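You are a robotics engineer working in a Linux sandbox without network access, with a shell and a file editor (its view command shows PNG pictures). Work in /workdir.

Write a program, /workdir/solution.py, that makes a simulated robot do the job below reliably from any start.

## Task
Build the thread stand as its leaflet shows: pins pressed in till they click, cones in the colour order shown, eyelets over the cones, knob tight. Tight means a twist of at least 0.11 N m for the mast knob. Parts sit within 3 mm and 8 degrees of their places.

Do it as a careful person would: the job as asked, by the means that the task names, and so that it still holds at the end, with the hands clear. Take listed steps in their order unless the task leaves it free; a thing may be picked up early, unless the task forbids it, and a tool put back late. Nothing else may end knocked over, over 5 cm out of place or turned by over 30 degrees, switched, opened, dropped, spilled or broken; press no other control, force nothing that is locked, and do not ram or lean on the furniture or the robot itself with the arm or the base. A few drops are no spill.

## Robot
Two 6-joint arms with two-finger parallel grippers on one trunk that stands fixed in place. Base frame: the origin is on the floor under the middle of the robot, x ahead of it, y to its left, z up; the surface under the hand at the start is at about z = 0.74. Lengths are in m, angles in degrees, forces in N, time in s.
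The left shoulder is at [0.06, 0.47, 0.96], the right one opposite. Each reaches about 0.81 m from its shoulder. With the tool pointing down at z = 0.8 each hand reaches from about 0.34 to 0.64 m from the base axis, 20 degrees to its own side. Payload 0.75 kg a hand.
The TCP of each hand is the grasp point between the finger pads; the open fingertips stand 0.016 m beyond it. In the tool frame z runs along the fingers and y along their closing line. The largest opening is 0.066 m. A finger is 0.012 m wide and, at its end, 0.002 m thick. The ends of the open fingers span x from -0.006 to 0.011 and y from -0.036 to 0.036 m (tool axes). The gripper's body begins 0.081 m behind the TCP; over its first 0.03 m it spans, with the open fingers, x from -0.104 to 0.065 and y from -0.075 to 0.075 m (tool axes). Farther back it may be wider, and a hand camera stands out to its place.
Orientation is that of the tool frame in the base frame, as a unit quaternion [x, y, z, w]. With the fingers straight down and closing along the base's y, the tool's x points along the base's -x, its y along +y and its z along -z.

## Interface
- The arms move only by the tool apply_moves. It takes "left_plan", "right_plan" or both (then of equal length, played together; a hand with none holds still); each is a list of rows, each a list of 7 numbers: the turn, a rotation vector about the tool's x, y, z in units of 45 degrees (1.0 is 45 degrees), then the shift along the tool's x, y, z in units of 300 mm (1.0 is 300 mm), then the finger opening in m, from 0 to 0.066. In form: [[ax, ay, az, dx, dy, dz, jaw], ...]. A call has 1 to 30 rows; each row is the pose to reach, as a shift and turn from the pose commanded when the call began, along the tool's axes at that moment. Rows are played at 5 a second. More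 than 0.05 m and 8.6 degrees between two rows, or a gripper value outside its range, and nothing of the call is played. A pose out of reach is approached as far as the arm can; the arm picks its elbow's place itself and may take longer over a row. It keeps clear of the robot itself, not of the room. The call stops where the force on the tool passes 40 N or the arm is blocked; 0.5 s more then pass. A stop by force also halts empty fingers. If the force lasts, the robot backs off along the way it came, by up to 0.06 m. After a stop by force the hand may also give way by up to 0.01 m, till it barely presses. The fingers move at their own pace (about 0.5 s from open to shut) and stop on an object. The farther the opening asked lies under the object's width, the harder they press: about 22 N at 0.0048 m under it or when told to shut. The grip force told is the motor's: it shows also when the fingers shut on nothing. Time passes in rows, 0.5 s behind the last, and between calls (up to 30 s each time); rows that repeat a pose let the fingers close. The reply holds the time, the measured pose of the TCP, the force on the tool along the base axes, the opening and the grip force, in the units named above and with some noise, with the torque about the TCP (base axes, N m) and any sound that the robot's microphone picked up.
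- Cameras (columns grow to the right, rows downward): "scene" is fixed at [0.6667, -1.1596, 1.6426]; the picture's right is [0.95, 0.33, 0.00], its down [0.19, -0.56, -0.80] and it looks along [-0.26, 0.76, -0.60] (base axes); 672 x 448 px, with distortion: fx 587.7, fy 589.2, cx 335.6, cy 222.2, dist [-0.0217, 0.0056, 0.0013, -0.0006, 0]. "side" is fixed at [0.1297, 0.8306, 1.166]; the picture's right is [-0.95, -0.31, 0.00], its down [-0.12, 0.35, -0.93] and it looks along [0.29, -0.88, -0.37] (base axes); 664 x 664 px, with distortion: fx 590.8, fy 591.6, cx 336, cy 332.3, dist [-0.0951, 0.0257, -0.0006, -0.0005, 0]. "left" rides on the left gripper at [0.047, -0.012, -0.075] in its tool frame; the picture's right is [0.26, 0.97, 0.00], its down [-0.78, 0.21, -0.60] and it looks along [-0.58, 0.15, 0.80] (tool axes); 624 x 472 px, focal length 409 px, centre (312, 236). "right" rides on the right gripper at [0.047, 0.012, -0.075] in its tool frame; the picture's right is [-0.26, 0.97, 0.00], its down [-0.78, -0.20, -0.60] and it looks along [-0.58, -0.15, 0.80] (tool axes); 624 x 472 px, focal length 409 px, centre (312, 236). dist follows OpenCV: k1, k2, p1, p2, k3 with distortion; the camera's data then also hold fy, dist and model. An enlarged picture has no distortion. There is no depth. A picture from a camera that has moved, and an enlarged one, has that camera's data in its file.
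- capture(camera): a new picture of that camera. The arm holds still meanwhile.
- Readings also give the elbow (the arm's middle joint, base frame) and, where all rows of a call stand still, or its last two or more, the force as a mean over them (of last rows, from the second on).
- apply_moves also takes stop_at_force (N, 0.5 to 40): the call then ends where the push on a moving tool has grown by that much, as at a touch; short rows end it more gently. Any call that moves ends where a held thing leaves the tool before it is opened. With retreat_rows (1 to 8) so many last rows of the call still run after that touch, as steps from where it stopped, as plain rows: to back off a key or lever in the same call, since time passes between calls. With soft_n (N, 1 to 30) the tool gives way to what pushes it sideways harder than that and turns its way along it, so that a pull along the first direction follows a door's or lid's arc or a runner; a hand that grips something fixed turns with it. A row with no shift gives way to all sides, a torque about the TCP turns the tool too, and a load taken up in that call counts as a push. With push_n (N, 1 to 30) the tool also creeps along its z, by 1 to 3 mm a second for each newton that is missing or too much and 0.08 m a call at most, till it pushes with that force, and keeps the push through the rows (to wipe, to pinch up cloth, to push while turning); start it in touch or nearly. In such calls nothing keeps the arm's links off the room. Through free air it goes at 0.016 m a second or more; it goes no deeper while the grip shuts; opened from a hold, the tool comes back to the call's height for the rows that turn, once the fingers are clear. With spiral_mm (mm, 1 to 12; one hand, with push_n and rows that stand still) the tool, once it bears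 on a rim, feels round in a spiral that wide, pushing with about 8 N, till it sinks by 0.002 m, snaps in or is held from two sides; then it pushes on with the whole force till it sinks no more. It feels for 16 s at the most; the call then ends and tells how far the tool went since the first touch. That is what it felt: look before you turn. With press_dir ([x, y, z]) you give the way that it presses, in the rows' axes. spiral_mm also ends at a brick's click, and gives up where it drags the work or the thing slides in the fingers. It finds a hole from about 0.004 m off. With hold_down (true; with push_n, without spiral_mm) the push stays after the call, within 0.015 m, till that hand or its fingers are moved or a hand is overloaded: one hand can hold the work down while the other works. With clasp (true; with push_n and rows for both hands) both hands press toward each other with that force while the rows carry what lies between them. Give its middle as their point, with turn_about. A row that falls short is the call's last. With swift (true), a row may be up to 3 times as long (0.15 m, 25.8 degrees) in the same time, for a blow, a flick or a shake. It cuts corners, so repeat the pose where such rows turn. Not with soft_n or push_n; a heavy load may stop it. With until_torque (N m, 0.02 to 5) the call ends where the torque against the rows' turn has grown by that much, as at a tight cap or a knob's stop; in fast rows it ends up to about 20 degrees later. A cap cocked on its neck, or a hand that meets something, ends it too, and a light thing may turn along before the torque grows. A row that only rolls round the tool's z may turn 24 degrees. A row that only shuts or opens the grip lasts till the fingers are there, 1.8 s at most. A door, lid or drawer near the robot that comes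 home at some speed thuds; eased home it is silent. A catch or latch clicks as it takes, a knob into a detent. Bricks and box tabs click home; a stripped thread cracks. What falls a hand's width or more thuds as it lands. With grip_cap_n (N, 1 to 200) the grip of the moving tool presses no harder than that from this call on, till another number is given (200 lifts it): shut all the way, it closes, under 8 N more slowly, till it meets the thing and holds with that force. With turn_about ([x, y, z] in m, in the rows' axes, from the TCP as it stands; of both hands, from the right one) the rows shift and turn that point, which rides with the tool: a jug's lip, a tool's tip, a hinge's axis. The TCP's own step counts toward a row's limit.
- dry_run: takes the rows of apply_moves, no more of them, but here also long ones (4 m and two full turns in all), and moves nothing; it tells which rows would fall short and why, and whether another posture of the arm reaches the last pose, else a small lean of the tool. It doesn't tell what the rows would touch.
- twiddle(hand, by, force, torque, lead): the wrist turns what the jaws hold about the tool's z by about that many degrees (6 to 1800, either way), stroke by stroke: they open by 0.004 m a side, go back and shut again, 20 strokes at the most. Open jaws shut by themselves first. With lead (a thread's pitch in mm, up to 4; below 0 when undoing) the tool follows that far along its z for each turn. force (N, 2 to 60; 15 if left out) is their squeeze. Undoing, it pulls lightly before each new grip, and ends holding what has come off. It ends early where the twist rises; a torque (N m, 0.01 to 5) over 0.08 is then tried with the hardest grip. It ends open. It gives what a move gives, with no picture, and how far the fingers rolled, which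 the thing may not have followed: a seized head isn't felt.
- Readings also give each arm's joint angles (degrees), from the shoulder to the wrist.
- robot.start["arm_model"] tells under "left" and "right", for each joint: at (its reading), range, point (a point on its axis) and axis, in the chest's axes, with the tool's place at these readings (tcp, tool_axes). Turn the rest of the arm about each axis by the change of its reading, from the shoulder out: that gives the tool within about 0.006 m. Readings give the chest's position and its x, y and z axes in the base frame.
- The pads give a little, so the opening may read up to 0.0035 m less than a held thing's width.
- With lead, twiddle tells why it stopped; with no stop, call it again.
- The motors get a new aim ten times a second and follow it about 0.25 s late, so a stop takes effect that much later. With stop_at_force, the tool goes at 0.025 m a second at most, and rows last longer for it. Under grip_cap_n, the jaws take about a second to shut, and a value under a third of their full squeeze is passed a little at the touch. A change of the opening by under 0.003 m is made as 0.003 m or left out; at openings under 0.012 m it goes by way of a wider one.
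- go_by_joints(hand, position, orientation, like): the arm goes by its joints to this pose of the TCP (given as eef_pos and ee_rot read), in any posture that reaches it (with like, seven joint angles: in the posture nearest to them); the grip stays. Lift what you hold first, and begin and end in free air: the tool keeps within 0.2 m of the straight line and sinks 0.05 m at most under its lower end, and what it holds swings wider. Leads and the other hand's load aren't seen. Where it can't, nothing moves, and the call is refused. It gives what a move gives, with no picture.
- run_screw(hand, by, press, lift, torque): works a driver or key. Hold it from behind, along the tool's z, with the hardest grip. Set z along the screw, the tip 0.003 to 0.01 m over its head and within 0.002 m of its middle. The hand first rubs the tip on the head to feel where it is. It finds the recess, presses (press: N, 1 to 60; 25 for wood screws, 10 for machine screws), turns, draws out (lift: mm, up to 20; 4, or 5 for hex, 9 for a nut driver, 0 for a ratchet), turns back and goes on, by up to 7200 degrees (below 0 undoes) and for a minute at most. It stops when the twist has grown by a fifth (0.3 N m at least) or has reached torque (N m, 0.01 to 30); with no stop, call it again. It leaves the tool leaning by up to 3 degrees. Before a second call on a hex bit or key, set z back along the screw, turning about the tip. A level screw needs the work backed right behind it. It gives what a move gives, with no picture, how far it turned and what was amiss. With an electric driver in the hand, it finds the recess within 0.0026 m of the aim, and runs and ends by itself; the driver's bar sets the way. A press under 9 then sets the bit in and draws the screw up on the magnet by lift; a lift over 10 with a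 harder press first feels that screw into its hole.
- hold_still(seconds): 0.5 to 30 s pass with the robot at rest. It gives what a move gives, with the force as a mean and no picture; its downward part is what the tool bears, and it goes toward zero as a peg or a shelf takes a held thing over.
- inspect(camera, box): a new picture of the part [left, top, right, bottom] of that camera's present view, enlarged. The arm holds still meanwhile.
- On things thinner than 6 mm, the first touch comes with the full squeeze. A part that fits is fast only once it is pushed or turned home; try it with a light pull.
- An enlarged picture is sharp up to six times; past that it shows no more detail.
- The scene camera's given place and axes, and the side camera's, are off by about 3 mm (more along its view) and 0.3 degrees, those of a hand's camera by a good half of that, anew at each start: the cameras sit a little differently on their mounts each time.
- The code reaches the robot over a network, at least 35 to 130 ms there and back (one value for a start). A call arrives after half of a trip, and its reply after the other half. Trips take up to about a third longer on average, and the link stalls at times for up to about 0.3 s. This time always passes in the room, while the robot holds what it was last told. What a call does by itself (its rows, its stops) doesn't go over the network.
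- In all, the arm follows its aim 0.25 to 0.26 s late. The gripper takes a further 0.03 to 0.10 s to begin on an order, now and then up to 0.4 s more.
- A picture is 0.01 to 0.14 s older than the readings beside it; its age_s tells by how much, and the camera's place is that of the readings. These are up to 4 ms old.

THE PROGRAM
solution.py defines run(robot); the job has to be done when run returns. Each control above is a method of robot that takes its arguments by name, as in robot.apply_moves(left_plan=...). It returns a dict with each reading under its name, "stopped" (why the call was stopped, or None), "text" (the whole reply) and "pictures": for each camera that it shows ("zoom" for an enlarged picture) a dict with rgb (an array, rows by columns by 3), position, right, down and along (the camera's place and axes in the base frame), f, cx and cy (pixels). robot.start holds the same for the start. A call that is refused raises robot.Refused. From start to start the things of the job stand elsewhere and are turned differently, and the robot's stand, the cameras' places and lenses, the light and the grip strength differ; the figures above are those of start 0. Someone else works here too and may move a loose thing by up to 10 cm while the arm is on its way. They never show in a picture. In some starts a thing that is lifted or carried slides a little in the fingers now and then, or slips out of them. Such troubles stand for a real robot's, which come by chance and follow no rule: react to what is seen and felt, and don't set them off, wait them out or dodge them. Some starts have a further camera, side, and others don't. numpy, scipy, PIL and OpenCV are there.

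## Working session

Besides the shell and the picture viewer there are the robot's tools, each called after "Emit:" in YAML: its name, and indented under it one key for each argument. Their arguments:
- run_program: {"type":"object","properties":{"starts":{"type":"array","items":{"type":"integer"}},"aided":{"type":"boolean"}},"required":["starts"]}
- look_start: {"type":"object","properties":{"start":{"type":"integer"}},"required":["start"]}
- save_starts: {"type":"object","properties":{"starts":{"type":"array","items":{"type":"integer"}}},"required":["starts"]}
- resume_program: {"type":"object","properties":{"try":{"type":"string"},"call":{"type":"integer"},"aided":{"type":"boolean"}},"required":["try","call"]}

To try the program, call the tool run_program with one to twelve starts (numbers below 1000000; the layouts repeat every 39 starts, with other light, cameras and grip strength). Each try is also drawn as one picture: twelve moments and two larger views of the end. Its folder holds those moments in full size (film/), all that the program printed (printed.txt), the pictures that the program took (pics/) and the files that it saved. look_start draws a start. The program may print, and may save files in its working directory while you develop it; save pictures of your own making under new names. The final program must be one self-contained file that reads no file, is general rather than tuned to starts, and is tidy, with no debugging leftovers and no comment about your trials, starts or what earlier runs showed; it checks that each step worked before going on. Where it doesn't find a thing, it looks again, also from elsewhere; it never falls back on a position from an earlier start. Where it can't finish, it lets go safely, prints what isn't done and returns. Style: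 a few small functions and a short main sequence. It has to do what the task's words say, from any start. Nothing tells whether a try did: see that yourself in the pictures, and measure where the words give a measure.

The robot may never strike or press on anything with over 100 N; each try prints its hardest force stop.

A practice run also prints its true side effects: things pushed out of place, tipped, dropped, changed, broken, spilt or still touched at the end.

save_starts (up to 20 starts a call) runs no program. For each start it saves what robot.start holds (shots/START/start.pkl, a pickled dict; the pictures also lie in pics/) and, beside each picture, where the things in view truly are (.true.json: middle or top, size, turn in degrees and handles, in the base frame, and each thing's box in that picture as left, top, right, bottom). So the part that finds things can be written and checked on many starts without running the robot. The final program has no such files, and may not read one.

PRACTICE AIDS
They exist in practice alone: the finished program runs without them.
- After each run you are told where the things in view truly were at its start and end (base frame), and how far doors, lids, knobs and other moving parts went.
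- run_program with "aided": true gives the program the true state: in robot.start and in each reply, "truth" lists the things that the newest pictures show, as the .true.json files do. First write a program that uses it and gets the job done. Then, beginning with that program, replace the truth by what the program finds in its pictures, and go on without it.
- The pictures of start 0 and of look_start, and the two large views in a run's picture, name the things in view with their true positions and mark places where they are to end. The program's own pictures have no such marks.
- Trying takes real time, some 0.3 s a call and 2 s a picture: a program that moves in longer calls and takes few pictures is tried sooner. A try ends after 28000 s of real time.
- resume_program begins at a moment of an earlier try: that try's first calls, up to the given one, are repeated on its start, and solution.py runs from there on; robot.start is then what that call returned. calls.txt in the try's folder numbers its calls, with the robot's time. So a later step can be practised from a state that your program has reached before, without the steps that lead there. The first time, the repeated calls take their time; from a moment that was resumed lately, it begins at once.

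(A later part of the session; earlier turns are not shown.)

```bash
cd /workdir; cat src/a_geometry.py src/b_shapes.py src/c_vision.py
```

```text
"""Builds the thread stand of the leaflet with two arms and their hand cameras."""
from collections import namedtuple
from contextlib import suppress
from copy import copy
from functools import cache, cached_property
from itertools import pairwise, permutations, product
from types import SimpleNamespace

import cv2
import numpy as np
from numpy.linalg import inv, norm
from scipy.sparse.csgraph import dijkstra
from scipy.spatial.distance import cdist
from scipy.spatial.transform import Rotation

DEG, MM = np.pi / 180, 1e-3
X, Y, Z = np.eye(3)
TABLE, TABLE_EDGE, OPEN = .74, -.225, .066


class Trouble(Exception):
    """A step did not work out."""


# ---------------------------------------------------------------- geometry

def shift(p):
    pose = np.tile(np.eye(4), np.shape(p)[:-1] + (1, 1))
    pose[..., :3, 3] = p
    return pose


def spin(axis, angle):
    i, j = (axis + 1) % 3, (axis + 2) % 3
    pose = np.tile(np.eye(4), np.shape(angle) + (1, 1))
    pose[..., i, i] = pose[..., j, j] = np.cos(angle)
    pose[..., j, i], pose[..., i, j] = np.sin(angle), -np.sin(angle)
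    return pose


def twist(v):
    pose = shift(v[:3])
    pose[:3, :3] = cv2.Rodrigues(np.array(v[3:], float))[0]
    return pose


def untwist(pose):
    return np.concatenate([pose[..., :3, 3], Rotation.from_matrix(pose[..., :3, :3]).as_rotvec()], -1)


def carry(pose, points):
    return points @ pose[..., :3, :3].swapaxes(-1, -2) + pose[..., None, :3, 3]


def unit(v):
    return v / np.maximum(norm(v, axis=-1, keepdims=True), 1e-12)


def heading(v):
    return np.arctan2(v[..., 1], v[..., 0])


def wrap(angle):
    return (angle + np.pi) % (2 * np.pi) - np.pi


def pointing(point, azimuth, tilt):
    """Tool pose at a point, with the fingers leaning from straight down toward an azimuth."""
    return shift(point) @ spin(2, azimuth) @ spin(1, np.pi - tilt)


def slopes(function, x, step=1e-5):
    here = function(x)
    return np.stack([(function(x + step * e) - here) / step for e in np.eye(len(x))], -1)


# -------------------------------------------------------------- kinematics

SHOULDERS = {'left': np.array([.06, .47, .96]), 'right': np.array([.06, -.47, .96])}
UPPER, FORE, HAND = np.array([.05955, 0, .3]), .3, .19974
LINKS = [(2, 0 * Z), (1, 0 * Z), (1, UPPER), (2, FORE * Z), (1, 0 * Z), (2, 0 * Z)]
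CRANK = np.arctan2(UPPER[0], UPPER[2])
LOWEST, HIGHEST = np.array([[-150, -98, 27, -165, 10, -165], [150, 69.5, 172, 165, 121, 165]]) * DEG
MASSES = [(1, .79, .75 * UPPER), (2, .32, .106 * Z), (3, .41, -.049 * Z), (4, .115, .047 * Z),
          (5, .74, np.array([-.019, 0, .105]))]


def chain(root, q):
    """Poses of the six joints and of the tool, from the pose of the shoulder."""
    poses = [root]
    for k, (axis, offset) in enumerate(LINKS):
        poses.append(poses[-1] @ shift(offset) @ spin(axis, q[..., k]))
    return poses[1:] + [poses[-1] @ shift(HAND * Z)]


def levers(poses, point):
    """How fast a point that rides with the tool moves with each joint."""
    return np.stack([np.cross(pose[..., :3, axis], point - pose[..., :3, 3])
                     for pose, (axis, _) in zip(poses, LINKS)], -1)


def weight_torques(q):
    poses, torques = chain(np.eye(4), q), np.zeros(np.shape(q))
    for link, mass, at in MASSES:
        centre = poses[link][..., :3, :3] @ at + poses[link][..., :3, 3]
        for k in range(1, link + 1):
            axis, lever = poses[k][..., :3, LINKS[k][0]], centre - poses[k][..., :3, 3]
            torques[..., k] += 9.81 * mass * (axis[..., 1] * lever[..., 0] - axis[..., 0] * lever[..., 1])
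    return torques


def solve(root, tool):
    """Joint angles for tool poses; the elbow comes out straight where they are out of reach."""
    tool = inv(root) @ tool
    wrist = tool[..., :3, 3] - HAND * tool[..., :3, 2]
    waist, upper = heading(wrist), norm(UPPER)
    bend = np.arccos(np.clip(((wrist ** 2).sum(-1) - upper ** 2 - FORE ** 2) / (2 * upper * FORE), -1, 1))
    lean = (np.arctan2(norm(wrist[..., :2], axis=-1), wrist[..., 2])
            - np.arctan2(FORE * np.sin(bend), upper + FORE * np.cos(bend)))
    rest = spin(1, -lean - bend) @ spin(2, -waist) @ tool
    return np.stack([waist, lean - CRANK, bend + CRANK, heading(rest[..., :, 2]),
                     np.arccos(np.clip(rest[..., 2, 2], -1, 1)), np.arctan2(rest[..., 2, 1], -rest[..., 2, 0])], -1)


def reachable(q):
    return ((q > LOWEST) & (q < HIGHEST)).all(-1)


# ------------------------------------------------------------------ belief

class Belief:
    """One Kalman filter over the arms' reading errors and the poses of all things."""

    def __init__(self):
        self.x, self.cov = np.zeros(0), np.zeros((0, 0))

    def add(self, sigmas):
        slots = len(self.x) + np.arange(len(sigmas))
        self.x, self.cov = np.pad(self.x, (0, len(slots))), np.pad(self.cov, (0, len(slots)))
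        self.fade(slots, sigmas)
        return slots

    def fade(self, slots, sigmas, keep=0.):
        """Forgets these values, or all but a share of them."""
        self.x[slots] *= keep
        self.cov[slots] *= keep
        self.cov[:, slots] *= keep
        self.cov[slots, slots] += (1 - keep ** 2) * np.square(sigmas)

    def predict(self, pose_of, slots):
        """A pose that depends on these values, its slopes and its covariance."""
        def varied(values):
            x = self.x.copy()
            x[slots] = values
            return untwist(inv(pose) @ pose_of(x))
        pose, jacobian = pose_of(self.x), np.zeros((6, len(self.x)))
        jacobian[:, slots] = slopes(varied, self.x[slots])
        return pose, jacobian, jacobian @ self.cov @ jacobian.T + np.diag(np.repeat([.1 * MM, .02 * DEG], 3) ** 2)

    def correct(self, jacobian, before, change, after):
        gain = self.cov @ jacobian.T @ inv(before)
        self.x += gain @ change
        self.cov -= gain @ (before - after) @ gain.T
        self.cov = (self.cov + self.cov.T) / 2


# ------------------------------------------------------------------ shapes
# An edge point is a row of five vectors: its place, its direction, the normals of the two faces that
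# meet there, and the way in which the colour changes on leaving the thing (zero where any way will do).

ANY, DARK = np.zeros(3), np.ones(3) / 3
COOL = np.array([1, -.5, -.5])


def edge_rows(*columns):
    return np.stack(np.broadcast_arrays(*columns), -2).reshape(-1, 5, 3)


def around(count, offset=0.):
    angle = (np.arange(count) + offset) * 2 * np.pi / count
    return np.stack([np.cos(angle), np.sin(angle), 0 * angle], -1)


def stroke(a, b, spacing, most=36):
    count = int(np.clip(norm(b - a, axis=-1).max() / spacing, 2, most))
    return a + np.multiply.outer((np.arange(count) + .5) / count, b - a)


def lathe(profile, tint, at=(0, 0, 0), foot=True):
    """Edges and bulk of a round body, from its (radius, height) pairs in mm, bottom up."""
    (r, z), at = np.array(profile).T * MM, np.array(at) * MM
    faces = np.r_[[[0, -1]], unit(np.c_[np.diff(z), -np.diff(r)]), [[0, 1]]]
    edges = []
    for k in range(not foot, len(r)):
        out = around(int(np.clip(r[k] / (.4 * MM), 14, 56)))
        below, above = (out * a + Z * b for a, b in faces[k:k + 2])
        edges.append(edge_rows(at + out * r[k] + Z * z[k], np.cross(Z, out), below, above, tint))
    for k in range(len(r) - 1):
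        a, b = (at + around(60) * r[i] + Z * z[i] for i in (k, k + 1))
        sides = (around(60, half) * faces[k + 1, 0] + Z * faces[k + 1, 1] for half in (-.5, .5))
        edges.append(edge_rows(stroke(a, b, 2.5 * MM), unit(b - a), *sides, tint))
    bulk = [[*(at + Z * (z[k] + z[k + 1]) / 2), 0, 0, (z[k + 1] - z[k]) / 2, max(r[k:k + 2])] for k in range(len(r) - 1)]
    return np.concatenate(edges), bulk, []


def block(low, high, tint, foot=True):
    """Edges and bulk of a box between two corners in mm."""
    middle, half = (np.add(high, low) * MM / 2, np.subtract(high, low) * MM / 2)
    edges = []
    for k, a, b in product(range(3), (-1, 1), (-1, 1)):
        along, first, second = np.roll(np.eye(3), -k, 0) * [[1], [a], [b]]
        if foot or (first + second)[2] >= 0:
            centre = middle + (first + second) * half
            edges.append(edge_rows(stroke(centre - along * half, centre + along * half, 1.5 * MM, 140), along, first, second, tint))
    return np.concatenate(edges), [[*middle, *half, 0]], []


def hole(at, size, square=False, tint=DARK):
    """The rim of a hole in a top face; its half width and place are in mm."""
    out = around(4 if square else 16)
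    along = np.cross(Z, out)
    rim = stroke(out - along, out + along, .3) if square else out
    probes = (at + np.r_[around(6) * (size + 3.5), [0 * Z]]) * MM if tint is DARK else []
    return edge_rows((at + rim * size) * MM, along, Z + out * 1e-3, 0 * Z, tint), [], probes


class Shape:
    """A part's edges, its bulk as rounded boxes, its dark holes and its colour against the table's."""

    def __init__(self, *pieces, paint=(0, 0, 0)):
        self.edges, self.bulk, self.holes = (np.array([row for piece in pieces for row in piece[k]]) for k in range(3))
        self.span, self.paint = norm(self.edges[:, 0], axis=1).max(), np.array(paint)
        self.middle = (self.edges[:, 0].min(0) + self.edges[:, 0].max(0)) / 2 / MM
        self.end_for_end = shift(2 * MM * self.middle) @ spin(0, np.pi)
        self.girth, self.round = norm(self.edges[:, 0, :2], axis=1).max(), all(row[6] for row in self.bulk)

    def resting(self, tilt):
        """Its pose on a level when it has tipped over by so many degrees."""
        points = carry(spin(1, tilt * DEG), self.edges[:, 0])
        return shift(-np.r_[points[:, :2].mean(0), points[:, 2].min()] * bool(tilt)) @ spin(1, tilt * DEG)

    def outline(self, eye):
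        """Places, directions, outward directions and tints of the edge points that face an eye."""
        place, along, first, second, tint = self.edges.transpose(1, 0, 2)
        facing = [((eye - place) * face).sum(1) > 0 for face in (first, second)]
        crease = facing[0] & facing[1] & ((first * second).sum(1) < .5)
        keep = (facing[0] != facing[1]) | crease
        outward = np.where(second.any(1)[:, None], first + second, first * [1, 1, 0])
        return place[keep], along[keep], unit(outward[keep]), (tint * ~crease[:, None])[keep]

    def distance(self, points):
        gap = np.abs(points[..., None, :] - self.bulk[:, :3]) - self.bulk[:, 3:6]
        side = norm(np.maximum(gap[..., :2], 0), axis=-1) + np.minimum(gap[..., :2].max(-1), 0) - self.bulk[:, 6]
        return (np.hypot(np.maximum(side, 0), np.maximum(gap[..., 2], 0))
                + np.minimum(np.maximum(side, gap[..., 2]), 0)).min(-1)

    def hides(self, eye, points):
        """Whether the bulk lies between an eye and each point."""
        half = self.bulk[:, 3:6] + .9 * self.bulk[:, 6:] * (X + Y) - .5 * MM
        rays = (eye - points)[:, None] + 1e-9
        middle, reach = (self.bulk[:, :3] - points[:, None]) / rays, np.abs(half / rays)
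        return (np.maximum((middle - reach).max(-1), .01) < np.minimum((middle + reach).min(-1), 1)).any(-1)


def cone(paint):
    return Shape(lathe([(24.8, 4), (27.8, 16), (21.5, 96), (13, 104)], ANY, foot=False),
                 lathe([(11.5, 104), (11.3, 110)], ANY, foot=False), hole((0, 0, 110), 8.8), paint=paint)


ROW = (129, 43, -43, -129)
HOLES = [np.array([0, y, 22]) for y in ROW]
SOCKET, PEG = np.array([60, 0, 22]), np.array([60, -129, 22])
BASE = Shape(block((-42, -170, 0), (78, 170, 22), COOL, foot=False), hole(SOCKET, 6.1, square=True),
             *(hole(at, 4.1) for at in HOLES), lathe([(2.5, 0), (2.5, 18)], ANY, PEG, foot=False), paint=(.04, -.12, -.06))
RACK = Shape(block((-35, -122, 0), (35, 122, 33.5), -COOL, foot=False), paint=(-.2, .27, .27))
PIN = Shape(lathe([(2.5, 0), (4, 1.5), (4, 101.5), (2.5, 103)], ANY))
PAD = Shape(lathe([(28.8, 0), (28.85, 7.2), (28, 8)], DARK), hole((0, 0, 8), 5.5, tint=ANY), paint=(-.95, -.03, -.12))
HOLDER = Shape(lathe([(20.85, 0), (21.35, 5.5), (17.7, 33), (15.1, 36.9)], COOL), hole((0, 0, 36.9), 4.5), paint=(-.24, -.69, -.27))
BOBBIN = Shape(lathe([(10.5, 0), (10.5, 9)], ANY), hole((0, 0, 9), 3.1), paint=(-.18, -.02, -.08))
MAST = Shape(block((-5.8, -5.8, 0), (5.8, 5.8, 199), ANY), block((-4, -4, 199), (4, 4, 211), ANY, foot=False),
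             lathe([(3, 211), (3, 222.8), (1.8, 224)], ANY, foot=False))
RODS = (PIN, MAST)
CONES = {'pink': cone((.08, .38, -.2)), 'red': cone((-.56, 1.23, -.16)), 'purple': cone((-.32, .33, -.69)),
         'cream': cone((.22, .02, .05))}
BAR = Shape(block((-9, -140, 0), (9, 140, 12), -DARK, foot=False), hole((0, 0, 12), 4.3, square=True),
            *(block((-53, y - 4, 0), (-9, y + 4, 4.4), -DARK, foot=False) for y in ROW),
            *(lathe([(6.7, 0), (6.7, 4.8)], -COOL, (-60, y, 0)) for y in ROW), paint=(.26, -.02, -.065))
KNOB = Shape(lathe([(12.1, 3.2), (12.1, 13.6)], DARK), hole((0, 0, 13.8), 3.2, tint=ANY), paint=(-.85, -.04, -.1))
LEAFLET = Shape((block((0, -210, 0), (.1, 210, 297), ANY)[0], block((0, -210, 0), (90, 210, 297), ANY)[1], []))
TABLETOP = Shape(block((0, 0, -1), (1, 1, 1), ANY))
PLATFORM = Shape(block((-400, -900, 0), (158, 900, 842), ANY))
UNSEEN = Shape(block((450, -700, 0), (850, 700, 250), ANY), block((200, -700, 0), (850, 700, 120), ANY))
SURROUNDINGS = Shape(block((370, -900, 0), (600, 900, 255), ANY), block((-250, 580, 0), (400, 900, 130), ANY),
                     block((80, 580, 0), (400, 900, 280), ANY))

# A finger's corners from the tip to the root, and its carriage; y counts from half the opening.
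FINGER = np.array([[-1.3, .6, 16], [8.6, .6, 16], [8.6, 2.1, 16], [-1.3, 2.1, 16],
                   [-21.4, 5.7, -41.4], [19.3, 5.7, -41.4], [19.3, 30.2, -41.4], [-21.4, 30.2, -41.4]]) * MM
FINGERTIP, FINGER_PAD = np.array([[5.5, 0, 15], [3, 0, 5]]) * MM
CARRIAGE = np.array(list(product((-24, 22), (4, 50), (-48, -70)))) * MM


def open_fingers():
    """The edges of the open fingers as their own camera sees them."""
    pieces = []
    for side, (first, second, share) in product((-1, 1), [(0, 1, 1), (0, 4, .6), (2, 6, .4)]):
        corners = (FINGER + Y * OPEN / 2) * [1, side, 1]
        a, b = corners[first], corners[first] + share * (corners[second] - corners[first])
        eye = unit([.047, 0, -.075] - a)
        out = np.cross(eye, unit(b - a))
        out *= np.sign(out @ (a - corners.mean(0)))
        pieces.append((edge_rows(stroke(a, b, MM), unit(b - a), .1 * out + eye, .1 * out - eye, DARK), [], []))
    return Shape(*pieces)


# ------------------------------------------------------------------ vision

TONES = np.array([[1, 3, 0], [1, -3, 3], [1, 0, -3]], np.float32) / 3
SIZE_ERROR = .2 * MM


def camera_pose(picture):
    pose = shift(picture['position'])
    pose[:3, :3] = Rotation.from_matrix(np.transpose([picture[k] for k in ('right', 'down', 'along')])).as_matrix()
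    return pose


class Thing:
    """A part whose pose is estimated: in the room, on another thing or in a hand."""

    def __init__(self, cell, name, shape):
< truncated lines 332-376 >
...__(self, arm, picture):
        self.arm, self.rgb = arm, picture['rgb']
        self.image = cv2.GaussianBlur(self.rgb.astype(np.float32), (0, 0), .8)
        self.f, self.centre = picture['f'], np.array([picture['cx'], picture['cy']]) - .5
        self.size = np.array(self.rgb.shape[1::-1])
        self.q, self.gap = solve(arm.read_root, camera_pose(picture) @ inv(arm.read_mount)), arm.gap
        self.other_hand = body(arm.other, arm.other.joints(), arm.other.gap, loaded=False)
        self.mask_fingers()

    def mask_fingers(self):
        self.clear = np.ones(self.rgb.shape[:2], np.uint8)
        for side, part in product((-1, 1), (FINGER, CARRIAGE)):
            corners = self.pixels(carry(inv(self.arm.mount()), (part + Y * self.gap / 2) * [1, side, 1]))
            cv2.fillConvexPoly(self.clear, cv2.convexHull(np.clip(corners, -2e4, 2e4).astype(np.int32)), 0)
        self.clear = cv2.erode(self.clear, np.ones((3, 3), np.uint8), iterations=int(self.f / 100))

    def camera(self, x=None):
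        return self.arm.pose(x, self.q) @ self.arm.mount(x)

    def pixels(self, points):
        return points[..., :2] / np.maximum(points[..., 2:], 2 * MM) * self.f + self.centre

    def enlarged(self, point, half):
        """A new picture of the part that reaches so far round a point."""
        at = carry(inv(self.camera()), point[None])[0]
        size = self.size * np.clip(2 * half * self.f / abs(at[2]) / self.size[1], 1 / 6, .99)
        corner = np.clip(self.pixels(at) - size / 2, 0, self.size - size - .01)
        return self.arm.snap([*corner, *(corner + size)])

    def sample(self, image, uv):
        flat = uv.astype(np.float32).reshape(-1, max(uv.shape[-2], 1), 2)
        values = cv2.remap(image, flat, None, cv2.INTER_LINEAR) if flat.size else np.zeros(0)
        return values.reshape(uv.shape[:-1] + image.shape[2:])

    def tones(self, uv):
        """Lightness and two hues at these pixels, against those of the table."""
        return np.log(self.sample(self.image, uv) + 6) @ TONES - self.arm.table_tone

    @cached_property
    def streaks(self):
        """How clearly something thin stands out at each pixel; negative at known things and at the blocks' rims."""
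        cell, grey, disc = self.arm.cell, np.log(self.image.mean(-1) + 6), np.ones((13, 13), np.uint8)
        thin = cv2.morphologyEx(grey, cv2.MORPH_CLOSE, disc) - cv2.morphologyEx(grey, cv2.MORPH_OPEN, disc)
        (uv, spots), known = self.on_level(TABLE), 1 - self.clear
        taken = ~in_sight(cell, self.camera()[:3, 3], spots, self.other_hand, [cell.base, cell.rack])
        taken |= (cell.rest.distance(spots) < .04) | (carry(inv(cell.rest.pose()), spots)[:, 0] < TABLE_EDGE)
        taken |= np.min([thing.distance(spots) for thing in cell.parts[2:]], 0) < .012
        for block, share in product([cell.base, cell.rack], (0, 1, 2)):
            level = block.shape.bulk[0, 2]
            spots = self.on_level(TABLE + share * level)[1] * (X + Y) + (TABLE + level) * Z
            taken |= np.abs(block.distance(spots)) < 4 * MM
        known[uv[taken, 1], uv[taken, 0]] = 1
        return np.where(cv2.dilate(known, disc[:7, :7]), np.float32(-1), np.clip(thin / .2 - .3, 0, 1))

    def on_level(self, z):
        """A grid of the picture's clear pixels, and where their rays meet a level."""
        camera, uv = self.camera(), np.argwhere(self.clear[::4, ::4])[:, ::-1] * 4
        rays = (uv - self.centre) / self.f @ camera[:3, :2].T + camera[:3, 2]
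        return uv, camera[:3, 3] + rays * (z - camera[2, 3]) / np.minimum(rays[:, 2:], -.01)

    def shows(self, points, but=()):
        """Which points, in the camera's frame, are in the picture with nothing known before them."""
        uv, camera = self.pixels(points), self.camera()
        seen = (self.sample(self.clear, uv) > 0) & ((uv > 3) & (uv < self.size - 4)).all(1)
        seen[seen] = in_sight(self.arm.cell, camera[:3, 3], carry(camera, points[seen]), self.other_hand, but)
        return seen

    def count(self, thing):
        return len(self.edges(thing, inv(self.camera()) @ thing.pose())[0])

    def edges(self, thing, pose):
        """A thing's edge points in view: in its own frame, in pixels, their normals and their tints."""
        place, along, outward, tint = thing.shape.outline(inv(pose)[:3, 3])
        place = place * [1, thing.squash, 1]
        uv, ahead, outside = (self.pixels(carry(pose, place + 1e-4 * step)) for step in (0, along, outward))
        normal = unit(ahead - uv) @ [[0, 1], [-1, 0]]
        normal *= np.sign(((outside - uv) * normal).sum(1))[:, None]
        seen = np.flatnonzero(((uv > 0) & (uv < self.size)).all(1))
        seen = seen[::len(seen) // 300 + 1]
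        seen = seen[self.shows(carry(pose, place[seen]), [thing])]
        return place[seen], uv[seen], normal[seen], tint[seen]


def in_sight(cell, eye, points, balls, but=()):
    """Which points an eye sees past some balls and the known things."""
    rays, centres = unit(points - eye), balls[0] - eye
    along = np.clip(rays @ centres.T, 0, norm(points - eye, axis=1)[:, None])
    seen = ((centres ** 2).sum(1) - 2 * along * (rays @ centres.T) + along ** 2 > (1.15 * balls[1]) ** 2).all(1)
    for thing in cell.parts:
        if thing not in but and thing.known and seen.any():
            back = inv(thing.pose())
            seen[seen] = ~thing.shape.hides(carry(back, eye[None])[0], carry(back, points[seen]))
    return seen


def tones_on(views, thing, groups):
    """The tones of groups of points on a thing, as the pictures show them."""
    tones = np.ma.masked_all((len(views), groups.size // 3, 3))
    for view, tone in zip(views, tones):
        points = carry(inv(view.camera()) @ thing.pose(), groups.reshape(-1, 3))
        seen = view.shows(points, [thing])
        tone[seen] = view.tones(view.pixels(points[seen]))
    return np.ma.median(tones.reshape(-1, *groups.shape), (0, 2)).filled(np.nan)


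def contrast(change, tint):
    return np.where(tint.any(-1), (change * tint).sum(-1), norm(change, axis=-1) / 3 ** .5)


def rough_fit(view, thing, pose, root):
    """Tries poses over the likely range; returns the best, in standard deviations, and the step in pixels."""
    place, uv, normal, tint = (a[::len(a) // 150 + 1] for a in view.edges(thing, pose))
    moves = slopes(lambda w: view.pixels(carry(pose @ twist(root @ w), place)), np.zeros(6))
    _, spans, ways = np.linalg.svd((moves * normal[..., None]).sum(1), full_matrices=False)
    spans = 3.5 * spans[:4] / np.sqrt(len(uv) / 2)
    step = next(s for s in 1.5 * 1.15 ** np.arange(60) if np.prod(2 * np.round(spans / s) + 1) < 12000)
    trials = np.array(list(product(*(np.arange(-round(s / step), round(s / step) + 1) * step * 3.5 / s for s in spans))))
    trials = trials[norm(trials, axis=1) < 4] @ ways[:4]
    image = cv2.GaussianBlur(view.image, (0, 0), .45 * step)
    at = uv + (moves @ trials.T).transpose(2, 0, 1)
    strength = contrast(view.sample(image, at + .8 * step * normal) - view.sample(image, at - .8 * step * normal), tint)
    score = (np.tanh(strength / 12) * view.sample(view.clear, at)).mean(1) - .004 * (trials ** 2).sum(1)
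    return trials[score.argmax()], step


def nearest_edges(view, uv, normal, tint, reach):
    """For each point, how far along its normal the picture's edge lies, and how sure that is."""
    steps = np.arange(-reach - 1, reach + 2)[:, None]
    profile = sum(view.sample(view.image, (uv + k * normal @ [[0, 1], [-1, 0]])[:, None] + steps * normal[:, None])
                  for k in (-1, 0, 1)) / 3
    strength = contrast((profile[:, 2:] - profile[:, :-2]) / 2, tint[:, None])
    best = np.clip((strength * np.exp(-.7 * (steps[1:-1, 0] / reach) ** 2)).argmax(1), 1, 2 * reach - 1)
    a, b, c = (strength[np.arange(len(uv)), best + k] for k in (-1, 0, 1))
    offset = best - reach + np.clip((a - c) / 2 / np.minimum(a - 2 * b + c, -1e-6), -1, 1)
    return offset, np.clip((b - 1) / 3, 0, 1) * (b >= np.maximum(a, c))


def align(view, thing, pose, spread):
    """Fits a thing to a picture: the change of its pose, its new covariance and the share of edges met."""
    root = np.linalg.cholesky(spread)
    if len(view.edges(thing, pose)[0]) < 12:
        return None, None, 0
    w, step = rough_fit(view, thing, pose, root)
    slack = np.hypot(.5, .12 * MM * view.f / norm(pose[:3, 3]))
    for reach in np.ceil(np.geomspace(max(2.5 * step, 4 * slack), 4 * slack, 5)).astype(int):
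        place, uv, normal, tint = view.edges(thing, pose @ twist(root @ w))
        if len(uv) < 12:
            return None, None, 0
        miss, sure = nearest_edges(view, uv, normal, tint, reach)
        rates = slopes(lambda v: (view.pixels(carry(pose @ twist(root @ v), place)) * normal).sum(1), w)
        for scale in (1, .5, .3):
            weight = sure / (1 + (miss / (scale * reach)) ** 2) ** 2 / slack ** 2 * min(1, 60 / len(uv))
            certainty = rates.T @ (rates * weight[:, None]) + np.eye(6)
            change = np.linalg.solve(certainty, rates.T @ (weight * miss) - w)
            w, miss = w + change, miss - rates @ change
    met = sure * (np.abs(miss) < 3 * slack)
    TRACE(view, uv + normal * (rates @ change)[:, None], met, w)  # dev
    return root @ w, root @ inv(certainty) @ root.T, met.mean() * (norm(w) < 6)


def measure(view, thing, least=.45):
    """Corrects the belief by how a thing shows in a picture; gives the share of its edges met, if enough."""
    slots = np.union1d(view.arm.ancestry(), thing.ancestry())
    pose, jacobian, spread = thing.belief.predict(lambda x: inv(view.camera(x)) @ thing.pose(x), slots)
    zoom = np.r_[inv(pose)[:3, 3], 0 * Z] * SIZE_ERROR / max(thing.shape.girth, .012)
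    spread += np.outer(zoom, zoom)
    change, after, share = align(view, thing, pose, spread)
    NOTE(thing, share, change, after, least)  # dev
    if share >= least:
        thing.belief.correct(jacobian, spread, change, after)
    return share * (share >= least)


def calibrate(arm, views):
    """Finds how a camera sits on its hand, from where it shows the open fingers, and how it shows the table."""
    view, fingers = copy(views[0]), SimpleNamespace(shape=open_fingers(), squash=1)
    view.image, view.shows = np.max([v.image for v in views], 0), lambda points, _: points[:, 2] > 0
    view.clear = np.ones_like(view.clear)
    pose, jacobian, spread = arm.belief.predict(lambda x: inv(arm.mount(x)), arm.mount_slots)
    change, after, share = align(view, fingers, pose, spread)
    fingers.name = 'fingers'; NOTE(fingers, share, change, after, .6)  # dev
    if share > .6:
        arm.belief.correct(jacobian, spread, change, after + np.diag(np.repeat([.4 * MM, .1 * DEG], 3) ** 2))
    tones = []
    for view in views:
        view.mask_fingers()
        uv, spots = view.on_level(TABLE)
        tones.append(view.tones(uv)[(np.abs(spots[:, :2] - [.44, 0]) < [.15, .55]).all(1)])
    arm.table_tone = np.median(np.concatenate(tones), 0)


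def probes(shape, rest, level, random):
    """Points inside a resting thing, on the level around it and in its holes."""
    cloud = random.uniform(shape.edges[:, 0].min(0), shape.edges[:, 0].max(0), (3000, 3))
    inside = carry(rest, cloud[shape.distance(cloud) < -2 * MM])
    cloud = random.uniform(-1, 1, (60000, 3)) * (shape.span + .02) * (X + Y)
    gap = np.min([shape.distance(carry(inv(rest), cloud + Z * z)) for z in (4 * MM, 20 * MM)], 0)
    holes = carry(rest, shape.holes) if len(shape.holes) == 7 and rest[2, 2] > .9 else np.zeros((0, 3))
    return np.r_[inside[:24], cloud[np.argsort(np.abs(gap - 5 * MM - .1 * shape.span))[:21]], holes] + level * Z


def likeness(view, shape, ground, points, spots):
    """How well a picture bears out that a thing rests at each spot (x, y, turn), and how much of it it would show."""
    back, marks = inv(view.camera()), np.zeros((2, len(spots)))
    places = spots * (X + Y) + TABLE * Z
    near = view.sample(view.clear, view.pixels(carry(back, places[:, None] + shape.span * around(5)))).any(1)
    near |= view.sample(view.clear, view.pixels(carry(back, places + points[-1, 2] * Z))) > 0
    if near.any():
        poses = (back @ shift(places[near]) @ spin(2, spots[near, 2])).astype(np.float32)
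        uv = view.pixels(carry(poses, points.astype(np.float32)))
        seen, found = view.sample(view.clear, uv), view.tones(uv)
        lights = np.sort(np.where(seen[:, 24:45], found[:, 24:45, 0], 9), 1)
        found[..., 0] -= lights[np.arange(len(uv)), seen[:, 24:45].sum(1) // 2, None]
        body = np.exp(-(((found[:, :24] - shape.paint) / ([.35, .08, .08] + .25 * np.abs(shape.paint))) ** 2).sum(-1))
        ring = np.exp(-(((found[:, 24:45] - ground.paint * (Y + Z)) / [.35, .07, .07]) ** 2).sum(-1))
        if shape in RODS:
            streaks = view.sample(view.streaks, uv)
            seen, body, ring = seen * (streaks >= 0), streaks[:, :24], (1 - streaks[:, 24:45]) ** 2
        hole = np.clip(1.5 * (np.sort(found[:, 45:-1, 0])[:, 1] - found[:, -1, 0]), .15, 1) if len(points) > 45 else 1
        shown = seen[:, :24].mean(1) * np.sqrt(seen[:, 24:45].mean(1)) * seen[:, 45:].all(1)
        marks[:, near] = (body * seen[:, :24]).mean(1) * np.sqrt((ring * seen[:, 24:45]).mean(1)) * hole * (shown > 0), shown
    return marks


def sightings(cell, views, shape, middle, reach, tilt=0, ground=TABLETOP):
    """Scores and poses, best first, for a thing of this shape that rests on some ground within reach of a point."""
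    def score(spots):
        borne_out, shown = sum(likeness(view, shape, ground, points, spots) for view in views)
        return borne_out / (shown + .5)

    rest, level = shape.resting(tilt), 2 * ground.bulk[0, 2]
    points, pool = probes(shape, rest, level, cell.random), np.zeros((1, 3))
    for view in views:
        spots = view.on_level(TABLE + points[-1, 2])[1]
        spots[:, 2] = cell.random.uniform(-np.pi, np.pi, len(spots))
        spots = np.r_[spots[(np.abs(spots[:, :2] - middle[:2]) < reach).all(1)], pool[:1]]
        pool = np.r_[pool, spots[np.argsort(-likeness(view, shape, ground, points, spots)[0])[:200]]]
    spots = apart(pool, score(pool), .1 * shape.span + 2 * MM)[:80]
    for size in np.geomspace(.15 * shape.span, MM, 8):
        steps = cell.random.normal(0, size, (12, len(spots), 3)) * [1, 1, 1 / shape.span]
        trials = spots + steps * (np.arange(12) > 0)[:, None, None]
        scores = score(trials.reshape(-1, 3)).reshape(12, -1)
        spots = trials[scores.argmax(0), np.arange(len(spots))]
    spots = apart(spots, scores.max(0), .02)
    SIGHT(np.c_[score(spots), spots] if len(spots) else [])  # dev
    return score(spots), shift(spots * (X + Y) + (TABLE + level) * Z) @ spin(2, spots[:, 2]) @ rest


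def apart(spots, scores, distance):
    """The spots that score, best first, without those near a better one."""
    spots = spots[np.argsort(-scores)[:(scores > .03).sum()]]
    return spots[~np.tril(cdist(spots[:, :2], spots[:, :2]) < distance, -1).any(1)]
```

```bash
cd /workdir; sed -n 14,66p src/c_vision.py; cat src/d_arm.py src/e_plan.py
```

```text
class Thing:
    """A part whose pose is estimated: in the room, on another thing or in a hand."""

    def __init__(self, cell, name, shape):
        self.cell, self.belief, self.name, self.shape = cell, cell.belief, name, shape
        self.slots, self.origin, self.parent = cell.belief.add(np.zeros(6)), shift(-Z), None
        self.seat, self.placed, self.ends_unknown = None, False, False
        cell.things.append(self)

    def suppose(self, pose, sigmas, parent=None):
        """Starts afresh from a pose that may be off by so many mm and degrees along its parent's axes."""
        self.origin, self.parent = (inv(parent.pose()) @ pose if parent else pose), parent
        self.belief.fade(self.slots, np.repeat([MM, DEG], 3) * sigmas)

    def loosen(self, sigmas):
        """Allows for a move by so many mm and degrees since the thing was last seen."""
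        self.belief.cov[self.slots, self.slots] += (np.repeat([MM, DEG], 3) * sigmas) ** 2

    @property
    def known(self):
        return self.origin[2, 3] > -1

    @property
    def squash(self):
        """The share of its width that a felt pad keeps between the fingers."""
        return min((self.parent.gap + .4 * MM) / .0574, 1) if self.shape is PAD and isinstance(self.parent, Arm) else 1

    def ancestry(self):
        """The places in the belief on which the pose depends."""
        return np.r_[self.slots, self.parent.ancestry()] if self.parent else self.slots

    def local(self, x=None):
        pivot = FINGERTIP if isinstance(self.parent, Arm) else self.origin[:3, 3]
        return shift(pivot) @ twist((self.belief.x if x is None else x)[self.slots]) @ shift(-pivot) @ self.origin

    def pose(self, x=None):
        return self.parent.pose(x) @ self.local(x) if self.parent else self.local(x)

    def point(self, at=(0, 0, 0)):
        return carry(self.pose(), np.array([at]) * MM)[0]

    def distance(self, points):
        return self.shape.distance(carry(inv(self.pose()), np.atleast_2d(points)))


class View:
    """A picture of a hand camera."""

    def __init__(self, arm, picture):
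        self.arm, self.rgb = arm, picture['rgb']
        self.image = cv2.GaussianBlur(self.rgb.astype(np.float32), (0, 0), .8)
        self.f, self.centre = picture['f'], np.array([picture['cx'], picture['cy']]) - .5


# -------------------------------------------------------------------- arms

STIFFNESS = np.array([43, 380, 380, 76, 100, 10.4])
FRICTION = np.array([.26, .2, .48, .14, .13, .35]) * DEG
DRIFT = np.full(6, .04 * DEG)


def fill(low, high, radius):
    """Balls (x, y, z, radius) that fill a box given in mm."""
    rows = [np.linspace(a + radius, b - radius, int(np.ceil((b - a - 2 * radius) / (1.5 * radius))) + 1)
            for a, b in zip(low, high)]
    return np.array([[*p, radius] for p in product(*rows)]) * MM


FINGER_BALLS = np.r_[np.array([[3.7 - .08 * d + x * (3 + .15 * d), 1.3 + .29 * d, 16 - d, 1.6 + .2 * d] for x in (-1, 0, 1)
                               for d in (1.5, 5, 10, 16, 24, 34, 46, 58)]) * MM, fill((-26, 2, -74), (24, 48, -48), 13)]
HAND_BALLS = np.r_[fill((-30, -77, -96), (30, 77, -68), 14), fill((-38, -36, -235), (34, 36, -90), 36),
                   fill((-116, -27, -131), (-36, 27, -85), 16), fill((40, -24, -92), (66, 24, -68), 11)]


class Arm:
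    """One arm. Its joint angles are the true ones as far as they are known, unless called readings."""

    def __init__(self, cell, side):
        robot, belief = cell.robot, cell.belief
        self.cell, self.robot, self.belief, self.side = cell, robot, belief, side
        self.shoulder, self.read_root = SHOULDERS[side], shift(SHOULDERS[side])
        self.signs = np.array([1, 1, 1, 1, 1, 1] if side == 'right' else [-1, 1, 1, -1, 1, -1])
        self.offset_slots, self.drift_slots = belief.add(np.full(6, 1.5 * DEG)), belief.add(DRIFT)
        self.flex_slots = belief.add(np.array([0, .05, .15, .2, .3, .2]) * DEG)
        self.mount_slots = belief.add(np.repeat([2 * MM, .2 * DEG], 3))
        self.root_slots = belief.add([0, 3 * MM, 4 * MM, .25 * DEG, .25 * DEG, 0])
        self.jaw, self.clicked, self.table_tone = OPEN, False, np.zeros(3)
        self.take(robot.start)
        self.read_mount = inv(self.read_pose) @ camera_pose(robot.start['pictures'][side])
        self.aim, self.doubt = self.reading - self.sag(self.reading), np.full(6, 30.)

    def take(self, reply):
        self.reply, self.gap = reply, reply[self.side + '_finger_gap']
        self.read_pose = shift(reply[self.side + '_eef_pos'])
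        self.read_pose[:3, :3] = Rotation.from_quat(reply[self.side + '_ee_rot']).as_matrix()
        q = np.delete(reply[self.side + '_joint angles'], 2) * DEG * self.signs
        poses = chain(self.read_root, q)
        self.reading = q + np.linalg.pinv(levers(poses, poses[-1][:3, 3])) @ (self.read_pose - poses[-1])[:3, 3]
        self.clicked |= 'snap' in str(reply.get('heard'))
        self.force = np.array(reply.get(self.side + '_mean force', reply[self.side + '_contact_force']))  # dev

    @property
    def held(self):
        return next((thing for thing in self.cell.parts if thing.parent is self), None)

    def ancestry(self):
        return np.arange(self.offset_slots[0], self.root_slots[-1] + 1)

    def error(self, q, x=None):
        x = self.belief.x if x is None else x
        return x[self.offset_slots] + x[self.drift_slots] + x[self.flex_slots] * weight_torques(q)

    def joints(self, x=None, reading=None):
        reading = self.reading if reading is None else reading
        return reading + self.error(reading, x)

    def root(self, x=None):
        return self.read_root @ twist((self.belief.x if x is None else x)[self.root_slots])

    def mount(self, x=None):
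        return self.read_mount @ twist((self.belief.x if x is None else x)[self.mount_slots])

    def pose(self, x=None, reading=None):
        return chain(self.root(x), self.joints(x, reading))[-1]

    def sag(self, q):
        return weight_torques(q) / STIFFNESS

    def friction(self, q):
        return FRICTION + np.abs(self.sag(q)) * [0, .43, 0, 0, 0, 0]

    def send(self, aims, **options):
        """Plays the motors' aims as rows; tells whether nothing stopped them."""
        for first in range(0, len(aims), 30):
            part = aims[first:first + 30]
            steps = untwist(inv(chain(self.read_root, self.aim)[-1]) @ chain(self.read_root, part)[-1])
            rows = np.c_[steps[:, 3:] / (45 * DEG), steps[:, :3] / .3, np.full(len(part), self.jaw)]
            before, self.aim = self.reading, part[-1].copy()
            self.take(self.robot.apply_moves(**{self.side + '_plan': rows.tolist()}, **options))
            self.belief.fade(self.drift_slots, DRIFT, np.exp(-norm(self.reading - before) / .4))
            self.doubt += .15 + 8 * norm(self.reading - before)
            if stopped := self.reply['stopped']:
                self.aim, self.doubt = self.reading.copy(), np.full(6, 30.)
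                SHOW(self, 'STOPPED')  # dev
            if (thing := self.held) and ('left the tool' in str(stopped) or self.gap < .6 * HANDLING[thing.shape].width):
                thing.suppose(thing.pose(), 0)
                raise Trouble(f'the {thing.name} slipped out')
            if stopped:
                return False
        return True

    def follow(self, *legs, push=0 * Z, free=True, **options):
        """Moves along legs of (joint angles, pace), making up for sag and friction, pushing with a force."""
        aims, start = [self.aim], self.reading
        for path, pace in legs:
            wanted = np.vstack([start, path - self.error(path - self.error(path))])
            wanted = in_rows(wanted, pace)
            ways = np.tanh(np.diff(wanted, axis=0) / (.015 * DEG))
            aims += [*(wanted[1:] - self.sag(wanted[1:]) + ways * self.friction(wanted[1:]))]
            aims, start = aims + aims[-1:] * (pace > .1), wanted[-1]
        poses = chain(self.read_root, start)
        aims = np.array(aims) + np.outer(np.arange(len(aims)) > 0, push @ levers(poses, poses[-1][:3, 3]) / STIFFNESS)
        arrived = self.send(in_rows(aims, 1.15, thin=False)[1:], **options)
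        LAG(self, wanted, ways, arrived and free)  # dev
        if arrived and free:
            self.learn(ways[-1], pace < .1)
        return arrived

    def learn(self, ways, slow):
        """Corrects where the motors are thought to aim by where the joints came to rest."""
        lag, friction = self.reading - self.sag(self.reading) - self.aim, self.friction(self.reading)
        dragged = (np.abs(ways) > .9) & slow
        surprise = np.where(dragged, lag + ways * friction, lag - np.clip(lag, -1.3 * friction, 1.3 * friction))
        gain = self.doubt / (self.doubt + 1)
        self.aim, self.doubt = self.aim + gain * surprise, np.where(dragged, gain, self.doubt)

    def line(self, goal, start=None):
        """Joint angles along the straight way to a tool pose."""
        start = self.pose() if start is None else start
        step = untwist(inv(start) @ goal)
        count = int(max(norm(step[:3]) / .01, norm(step[3:]) / (3 * DEG))) + 1
        return solve(self.root(), np.array([start @ twist(step * (k + 1) / count) for k in range(count)]))

    def slide(self, goal, pace=.6, **options):
        return self.follow((self.line(goal), pace), **options)

    def settle(self, goal, within, at=0 * Z, tries=4, legs=()):
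        """Eases down to a pose, all joints on the move, until a point of the tool is near its place or rests on something."""
        q, above = solve(self.root(), np.array([goal, shift(5 * MM * Z) @ goal]))
        run_up = above - np.where(q - above > -.02 * DEG, .35, -.35) * DEG
        miss = 0 * Z
        for _ in range(tries):
            self.follow(*legs, (run_up, .6), (np.linspace(run_up, q, 2)[1:], .075))
            before, miss, legs = miss, carry(goal - self.pose(), at[None])[0], ()
            SHOW(self, 'settle', goal)  # dev
            if norm(miss[:2]) < within[0] and abs(miss[2]) < within[1] or max(before[2], miss[2]) < -8 * MM:
                break
        if norm(miss) > .012:
            raise Trouble(f'the {self.side} hand does not get to its place')

    def grip(self, opening, **options):
        self.jaw = float(np.clip(opening, 0, OPEN))
        return self.send(np.array([self.aim]), **options)

    def snap(self, box=None):
        if box is None:
            return View(self, self.robot.capture(camera=self.side)['pictures'][self.side])
        return View(self, self.robot.inspect(camera=self.side, box=[float(v) for v in box])['pictures']['zoom'])


def in_rows(path, pace, thin=True):
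    """Spreads a path of joint angles into steps that one row may take."""
    tools = chain(np.eye(4), path)[-1]
    steps = untwist(inv(tools[:-1]) @ tools[1:])
    sizes = np.maximum.reduce([norm(steps[:, :3], axis=1) / .04, norm(steps[:, 3:], axis=1) / (7 * DEG),
                               np.abs(np.diff(path, axis=0)).max(1) / (7 * DEG)]) / pace + 1e-9
    marks = np.r_[0, np.cumsum(sizes if thin else np.ceil(sizes))]
    at = np.linspace(0, marks[-1], int(np.ceil(marks[-1])) + 1)
    return np.stack([np.interp(at, marks, column) for column in path.T], -1)


# ---------------------------------------------------------------- planning

FOREARM_BALLS = np.array([[0, 0, z, .04] for z in np.arange(0, .31, .05)])
ROOM, SELF_GUARD = .025, .018
TRAVEL = np.array([.55, .55, .4, .2, .25, .15])


def balls_of(thing):
    """Balls that fill a held thing, in the tool's frame."""
    balls = np.concatenate([fill((c - h) / MM, (c + h) / MM, np.clip(h.min() / MM, 4, 14)) for c, h in
                            ((row[:3], np.maximum(row[3:6] + row[6] * (X + Y), 4 * MM)) for row in thing.shape.bulk)])
    balls = balls[thing.shape.distance(balls[:, :3]) < -.25 * balls[:, 3]]
    return np.c_[carry(thing.local(), balls[:, :3]), balls[:, 3]]


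def body(arm, q, opening, loaded=True):
    """Centres and radii of balls that fill the forearm and hand, with what it holds."""
    fingers = [(FINGER_BALLS + [0, opening / 2, 0, 0]) * [1, side, 1, 1] for side in (-1, 1)]
    hand = np.concatenate([HAND_BALLS, *fingers] + ([balls_of(arm.held)] if arm.held and loaded else []))
    poses = chain(arm.root(), q)
    return (np.concatenate([carry(poses[-1], hand[:, :3]), carry(poses[2], FOREARM_BALLS[:, :3])], -2),
            np.r_[hand[:, 3], FOREARM_BALLS[:, 3]])


def gaps(arm, q, opening, skip=(), loaded=True):
    """How far each ball of the arm stays from all that is known, up to a limit, and the balls' radii."""
    centres, sizes = body(arm, q, opening, loaded)
    radii = np.broadcast_to(sizes, centres.shape[:-1])
    as_read = body(arm, q - arm.error(q), opening, loaded)[0]
    gap = np.minimum(np.minimum(centres[..., 2] - TABLE, PLATFORM.distance(as_read) - SELF_GUARD) - radii, 2 * ROOM)
    for thing in arm.cell.things:
        if thing.parent is not arm and thing not in skip:
            pose = thing.pose()
            near = ((centres - pose[:3, 3]) ** 2).sum(-1) < (thing.shape.span + radii + 2 * ROOM) ** 2
            gap[near] = np.minimum(gap[near], thing.shape.distance(carry(inv(pose), centres[near])) - radii[near])
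    others, widths = body(arm.other, arm.other.joints(), arm.other.gap, loaded=False)
    near = (np.abs(centres - (others.max(0) + others.min(0)) / 2) < np.ptp(others, axis=0) / 2 + .12).all(-1)
    gap[near] = np.minimum(gap[near], (cdist(centres[near], others) - widths).min(1) - radii[near])
    return gap, sizes


def clearance(arm, q):
    return gaps(arm, q, max(arm.gap, arm.jaw))[0].min(-1)


def waypoints(arm, ends, count):
    """Random postures that lie between two others, but higher and nearer to the shoulder."""
    random = arm.cell.random
    blend = np.clip(random.uniform(-.5, 1.5, (count, 1)), 0, 1)
    offsets = random.uniform((-.25, -.1, 0), (.03, .2, .3), (count, 3)) * random.uniform(.15, 1, (count, 1))
    tools = shift(offsets * np.sign(arm.shoulder)) @ chain(arm.root(), ends[0] + blend * (ends[1] - ends[0]))[-1]
    q = solve(arm.root(), tools)
    return q[reachable(q)]


def shortest_path(nodes, free):
    """The nodes on a short way from the first to the second over free links, if there is one."""
    lengths = cdist(nodes, nodes)
    links = lengths * (lengths <= np.sort(lengths)[:, :14].max(1)[:, None])
    while (before := dijkstra(links, directed=False, indices=1, return_predecessors=True)[1])[0] >= 0:
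        path = [0]
        while path[-1] != 1 and free(path[-1], before[path[-1]]):
            path.append(before[path[-1]])
        if path[-1] == 1:
            return path
        links[path[-1], before[path[-1]]] = links[before[path[-1]], path[-1]] = 0


def route(arm, goal, room=ROOM, count=300):
    """Legs of a way to a goal on which nothing is touched."""
    @cache
    def free(a, b):
        q = np.linspace(nodes[a], nodes[b], int(norm((nodes[a] - nodes[b]) * TRAVEL) / .012) + 4)
        needed = np.minimum((end_room - 3 * MM + 200 * room ** 2 * cdist(q * TRAVEL, ends * TRAVEL)).min(1), room)
        return all((clearance(arm, q[k::3]) > needed[k::3]).all() for k in range(3))

    nodes = ends = np.array([arm.joints(), goal])
    end_room, legs = clearance(arm, ends), []
    if end_room[1] < -3 * MM or not reachable(goal):
        raise Trouble(f'the {arm.side} arm cannot get there')
    if free(0, 1):
        return [(np.linspace(*ends, 12)[1:], 1.)]
    spots = waypoints(arm, ends, count)
    nodes = np.r_[ends, spots[clearance(arm, spots) > room]]
    if not (path := shortest_path(nodes * TRAVEL, free)):
        if room < .01:
            raise Trouble(f'no free way for the {arm.side} arm')
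        return route(arm, goal, .6 * room, count + 100)
    while path[1:]:
        last = next(k for k in range(len(path) - 1, 0, -1) if free(path[0], path[k]))
        legs, path = legs + [(np.linspace(nodes[path[0]], nodes[path[last]], 12)[1:], 1.)], path[last:]
    return legs


def go(arm, tool):
    if not arm.follow(*route(arm, solve(arm.root(), tool))):
        raise Trouble(f'the {arm.side} arm was stopped on its way')
```

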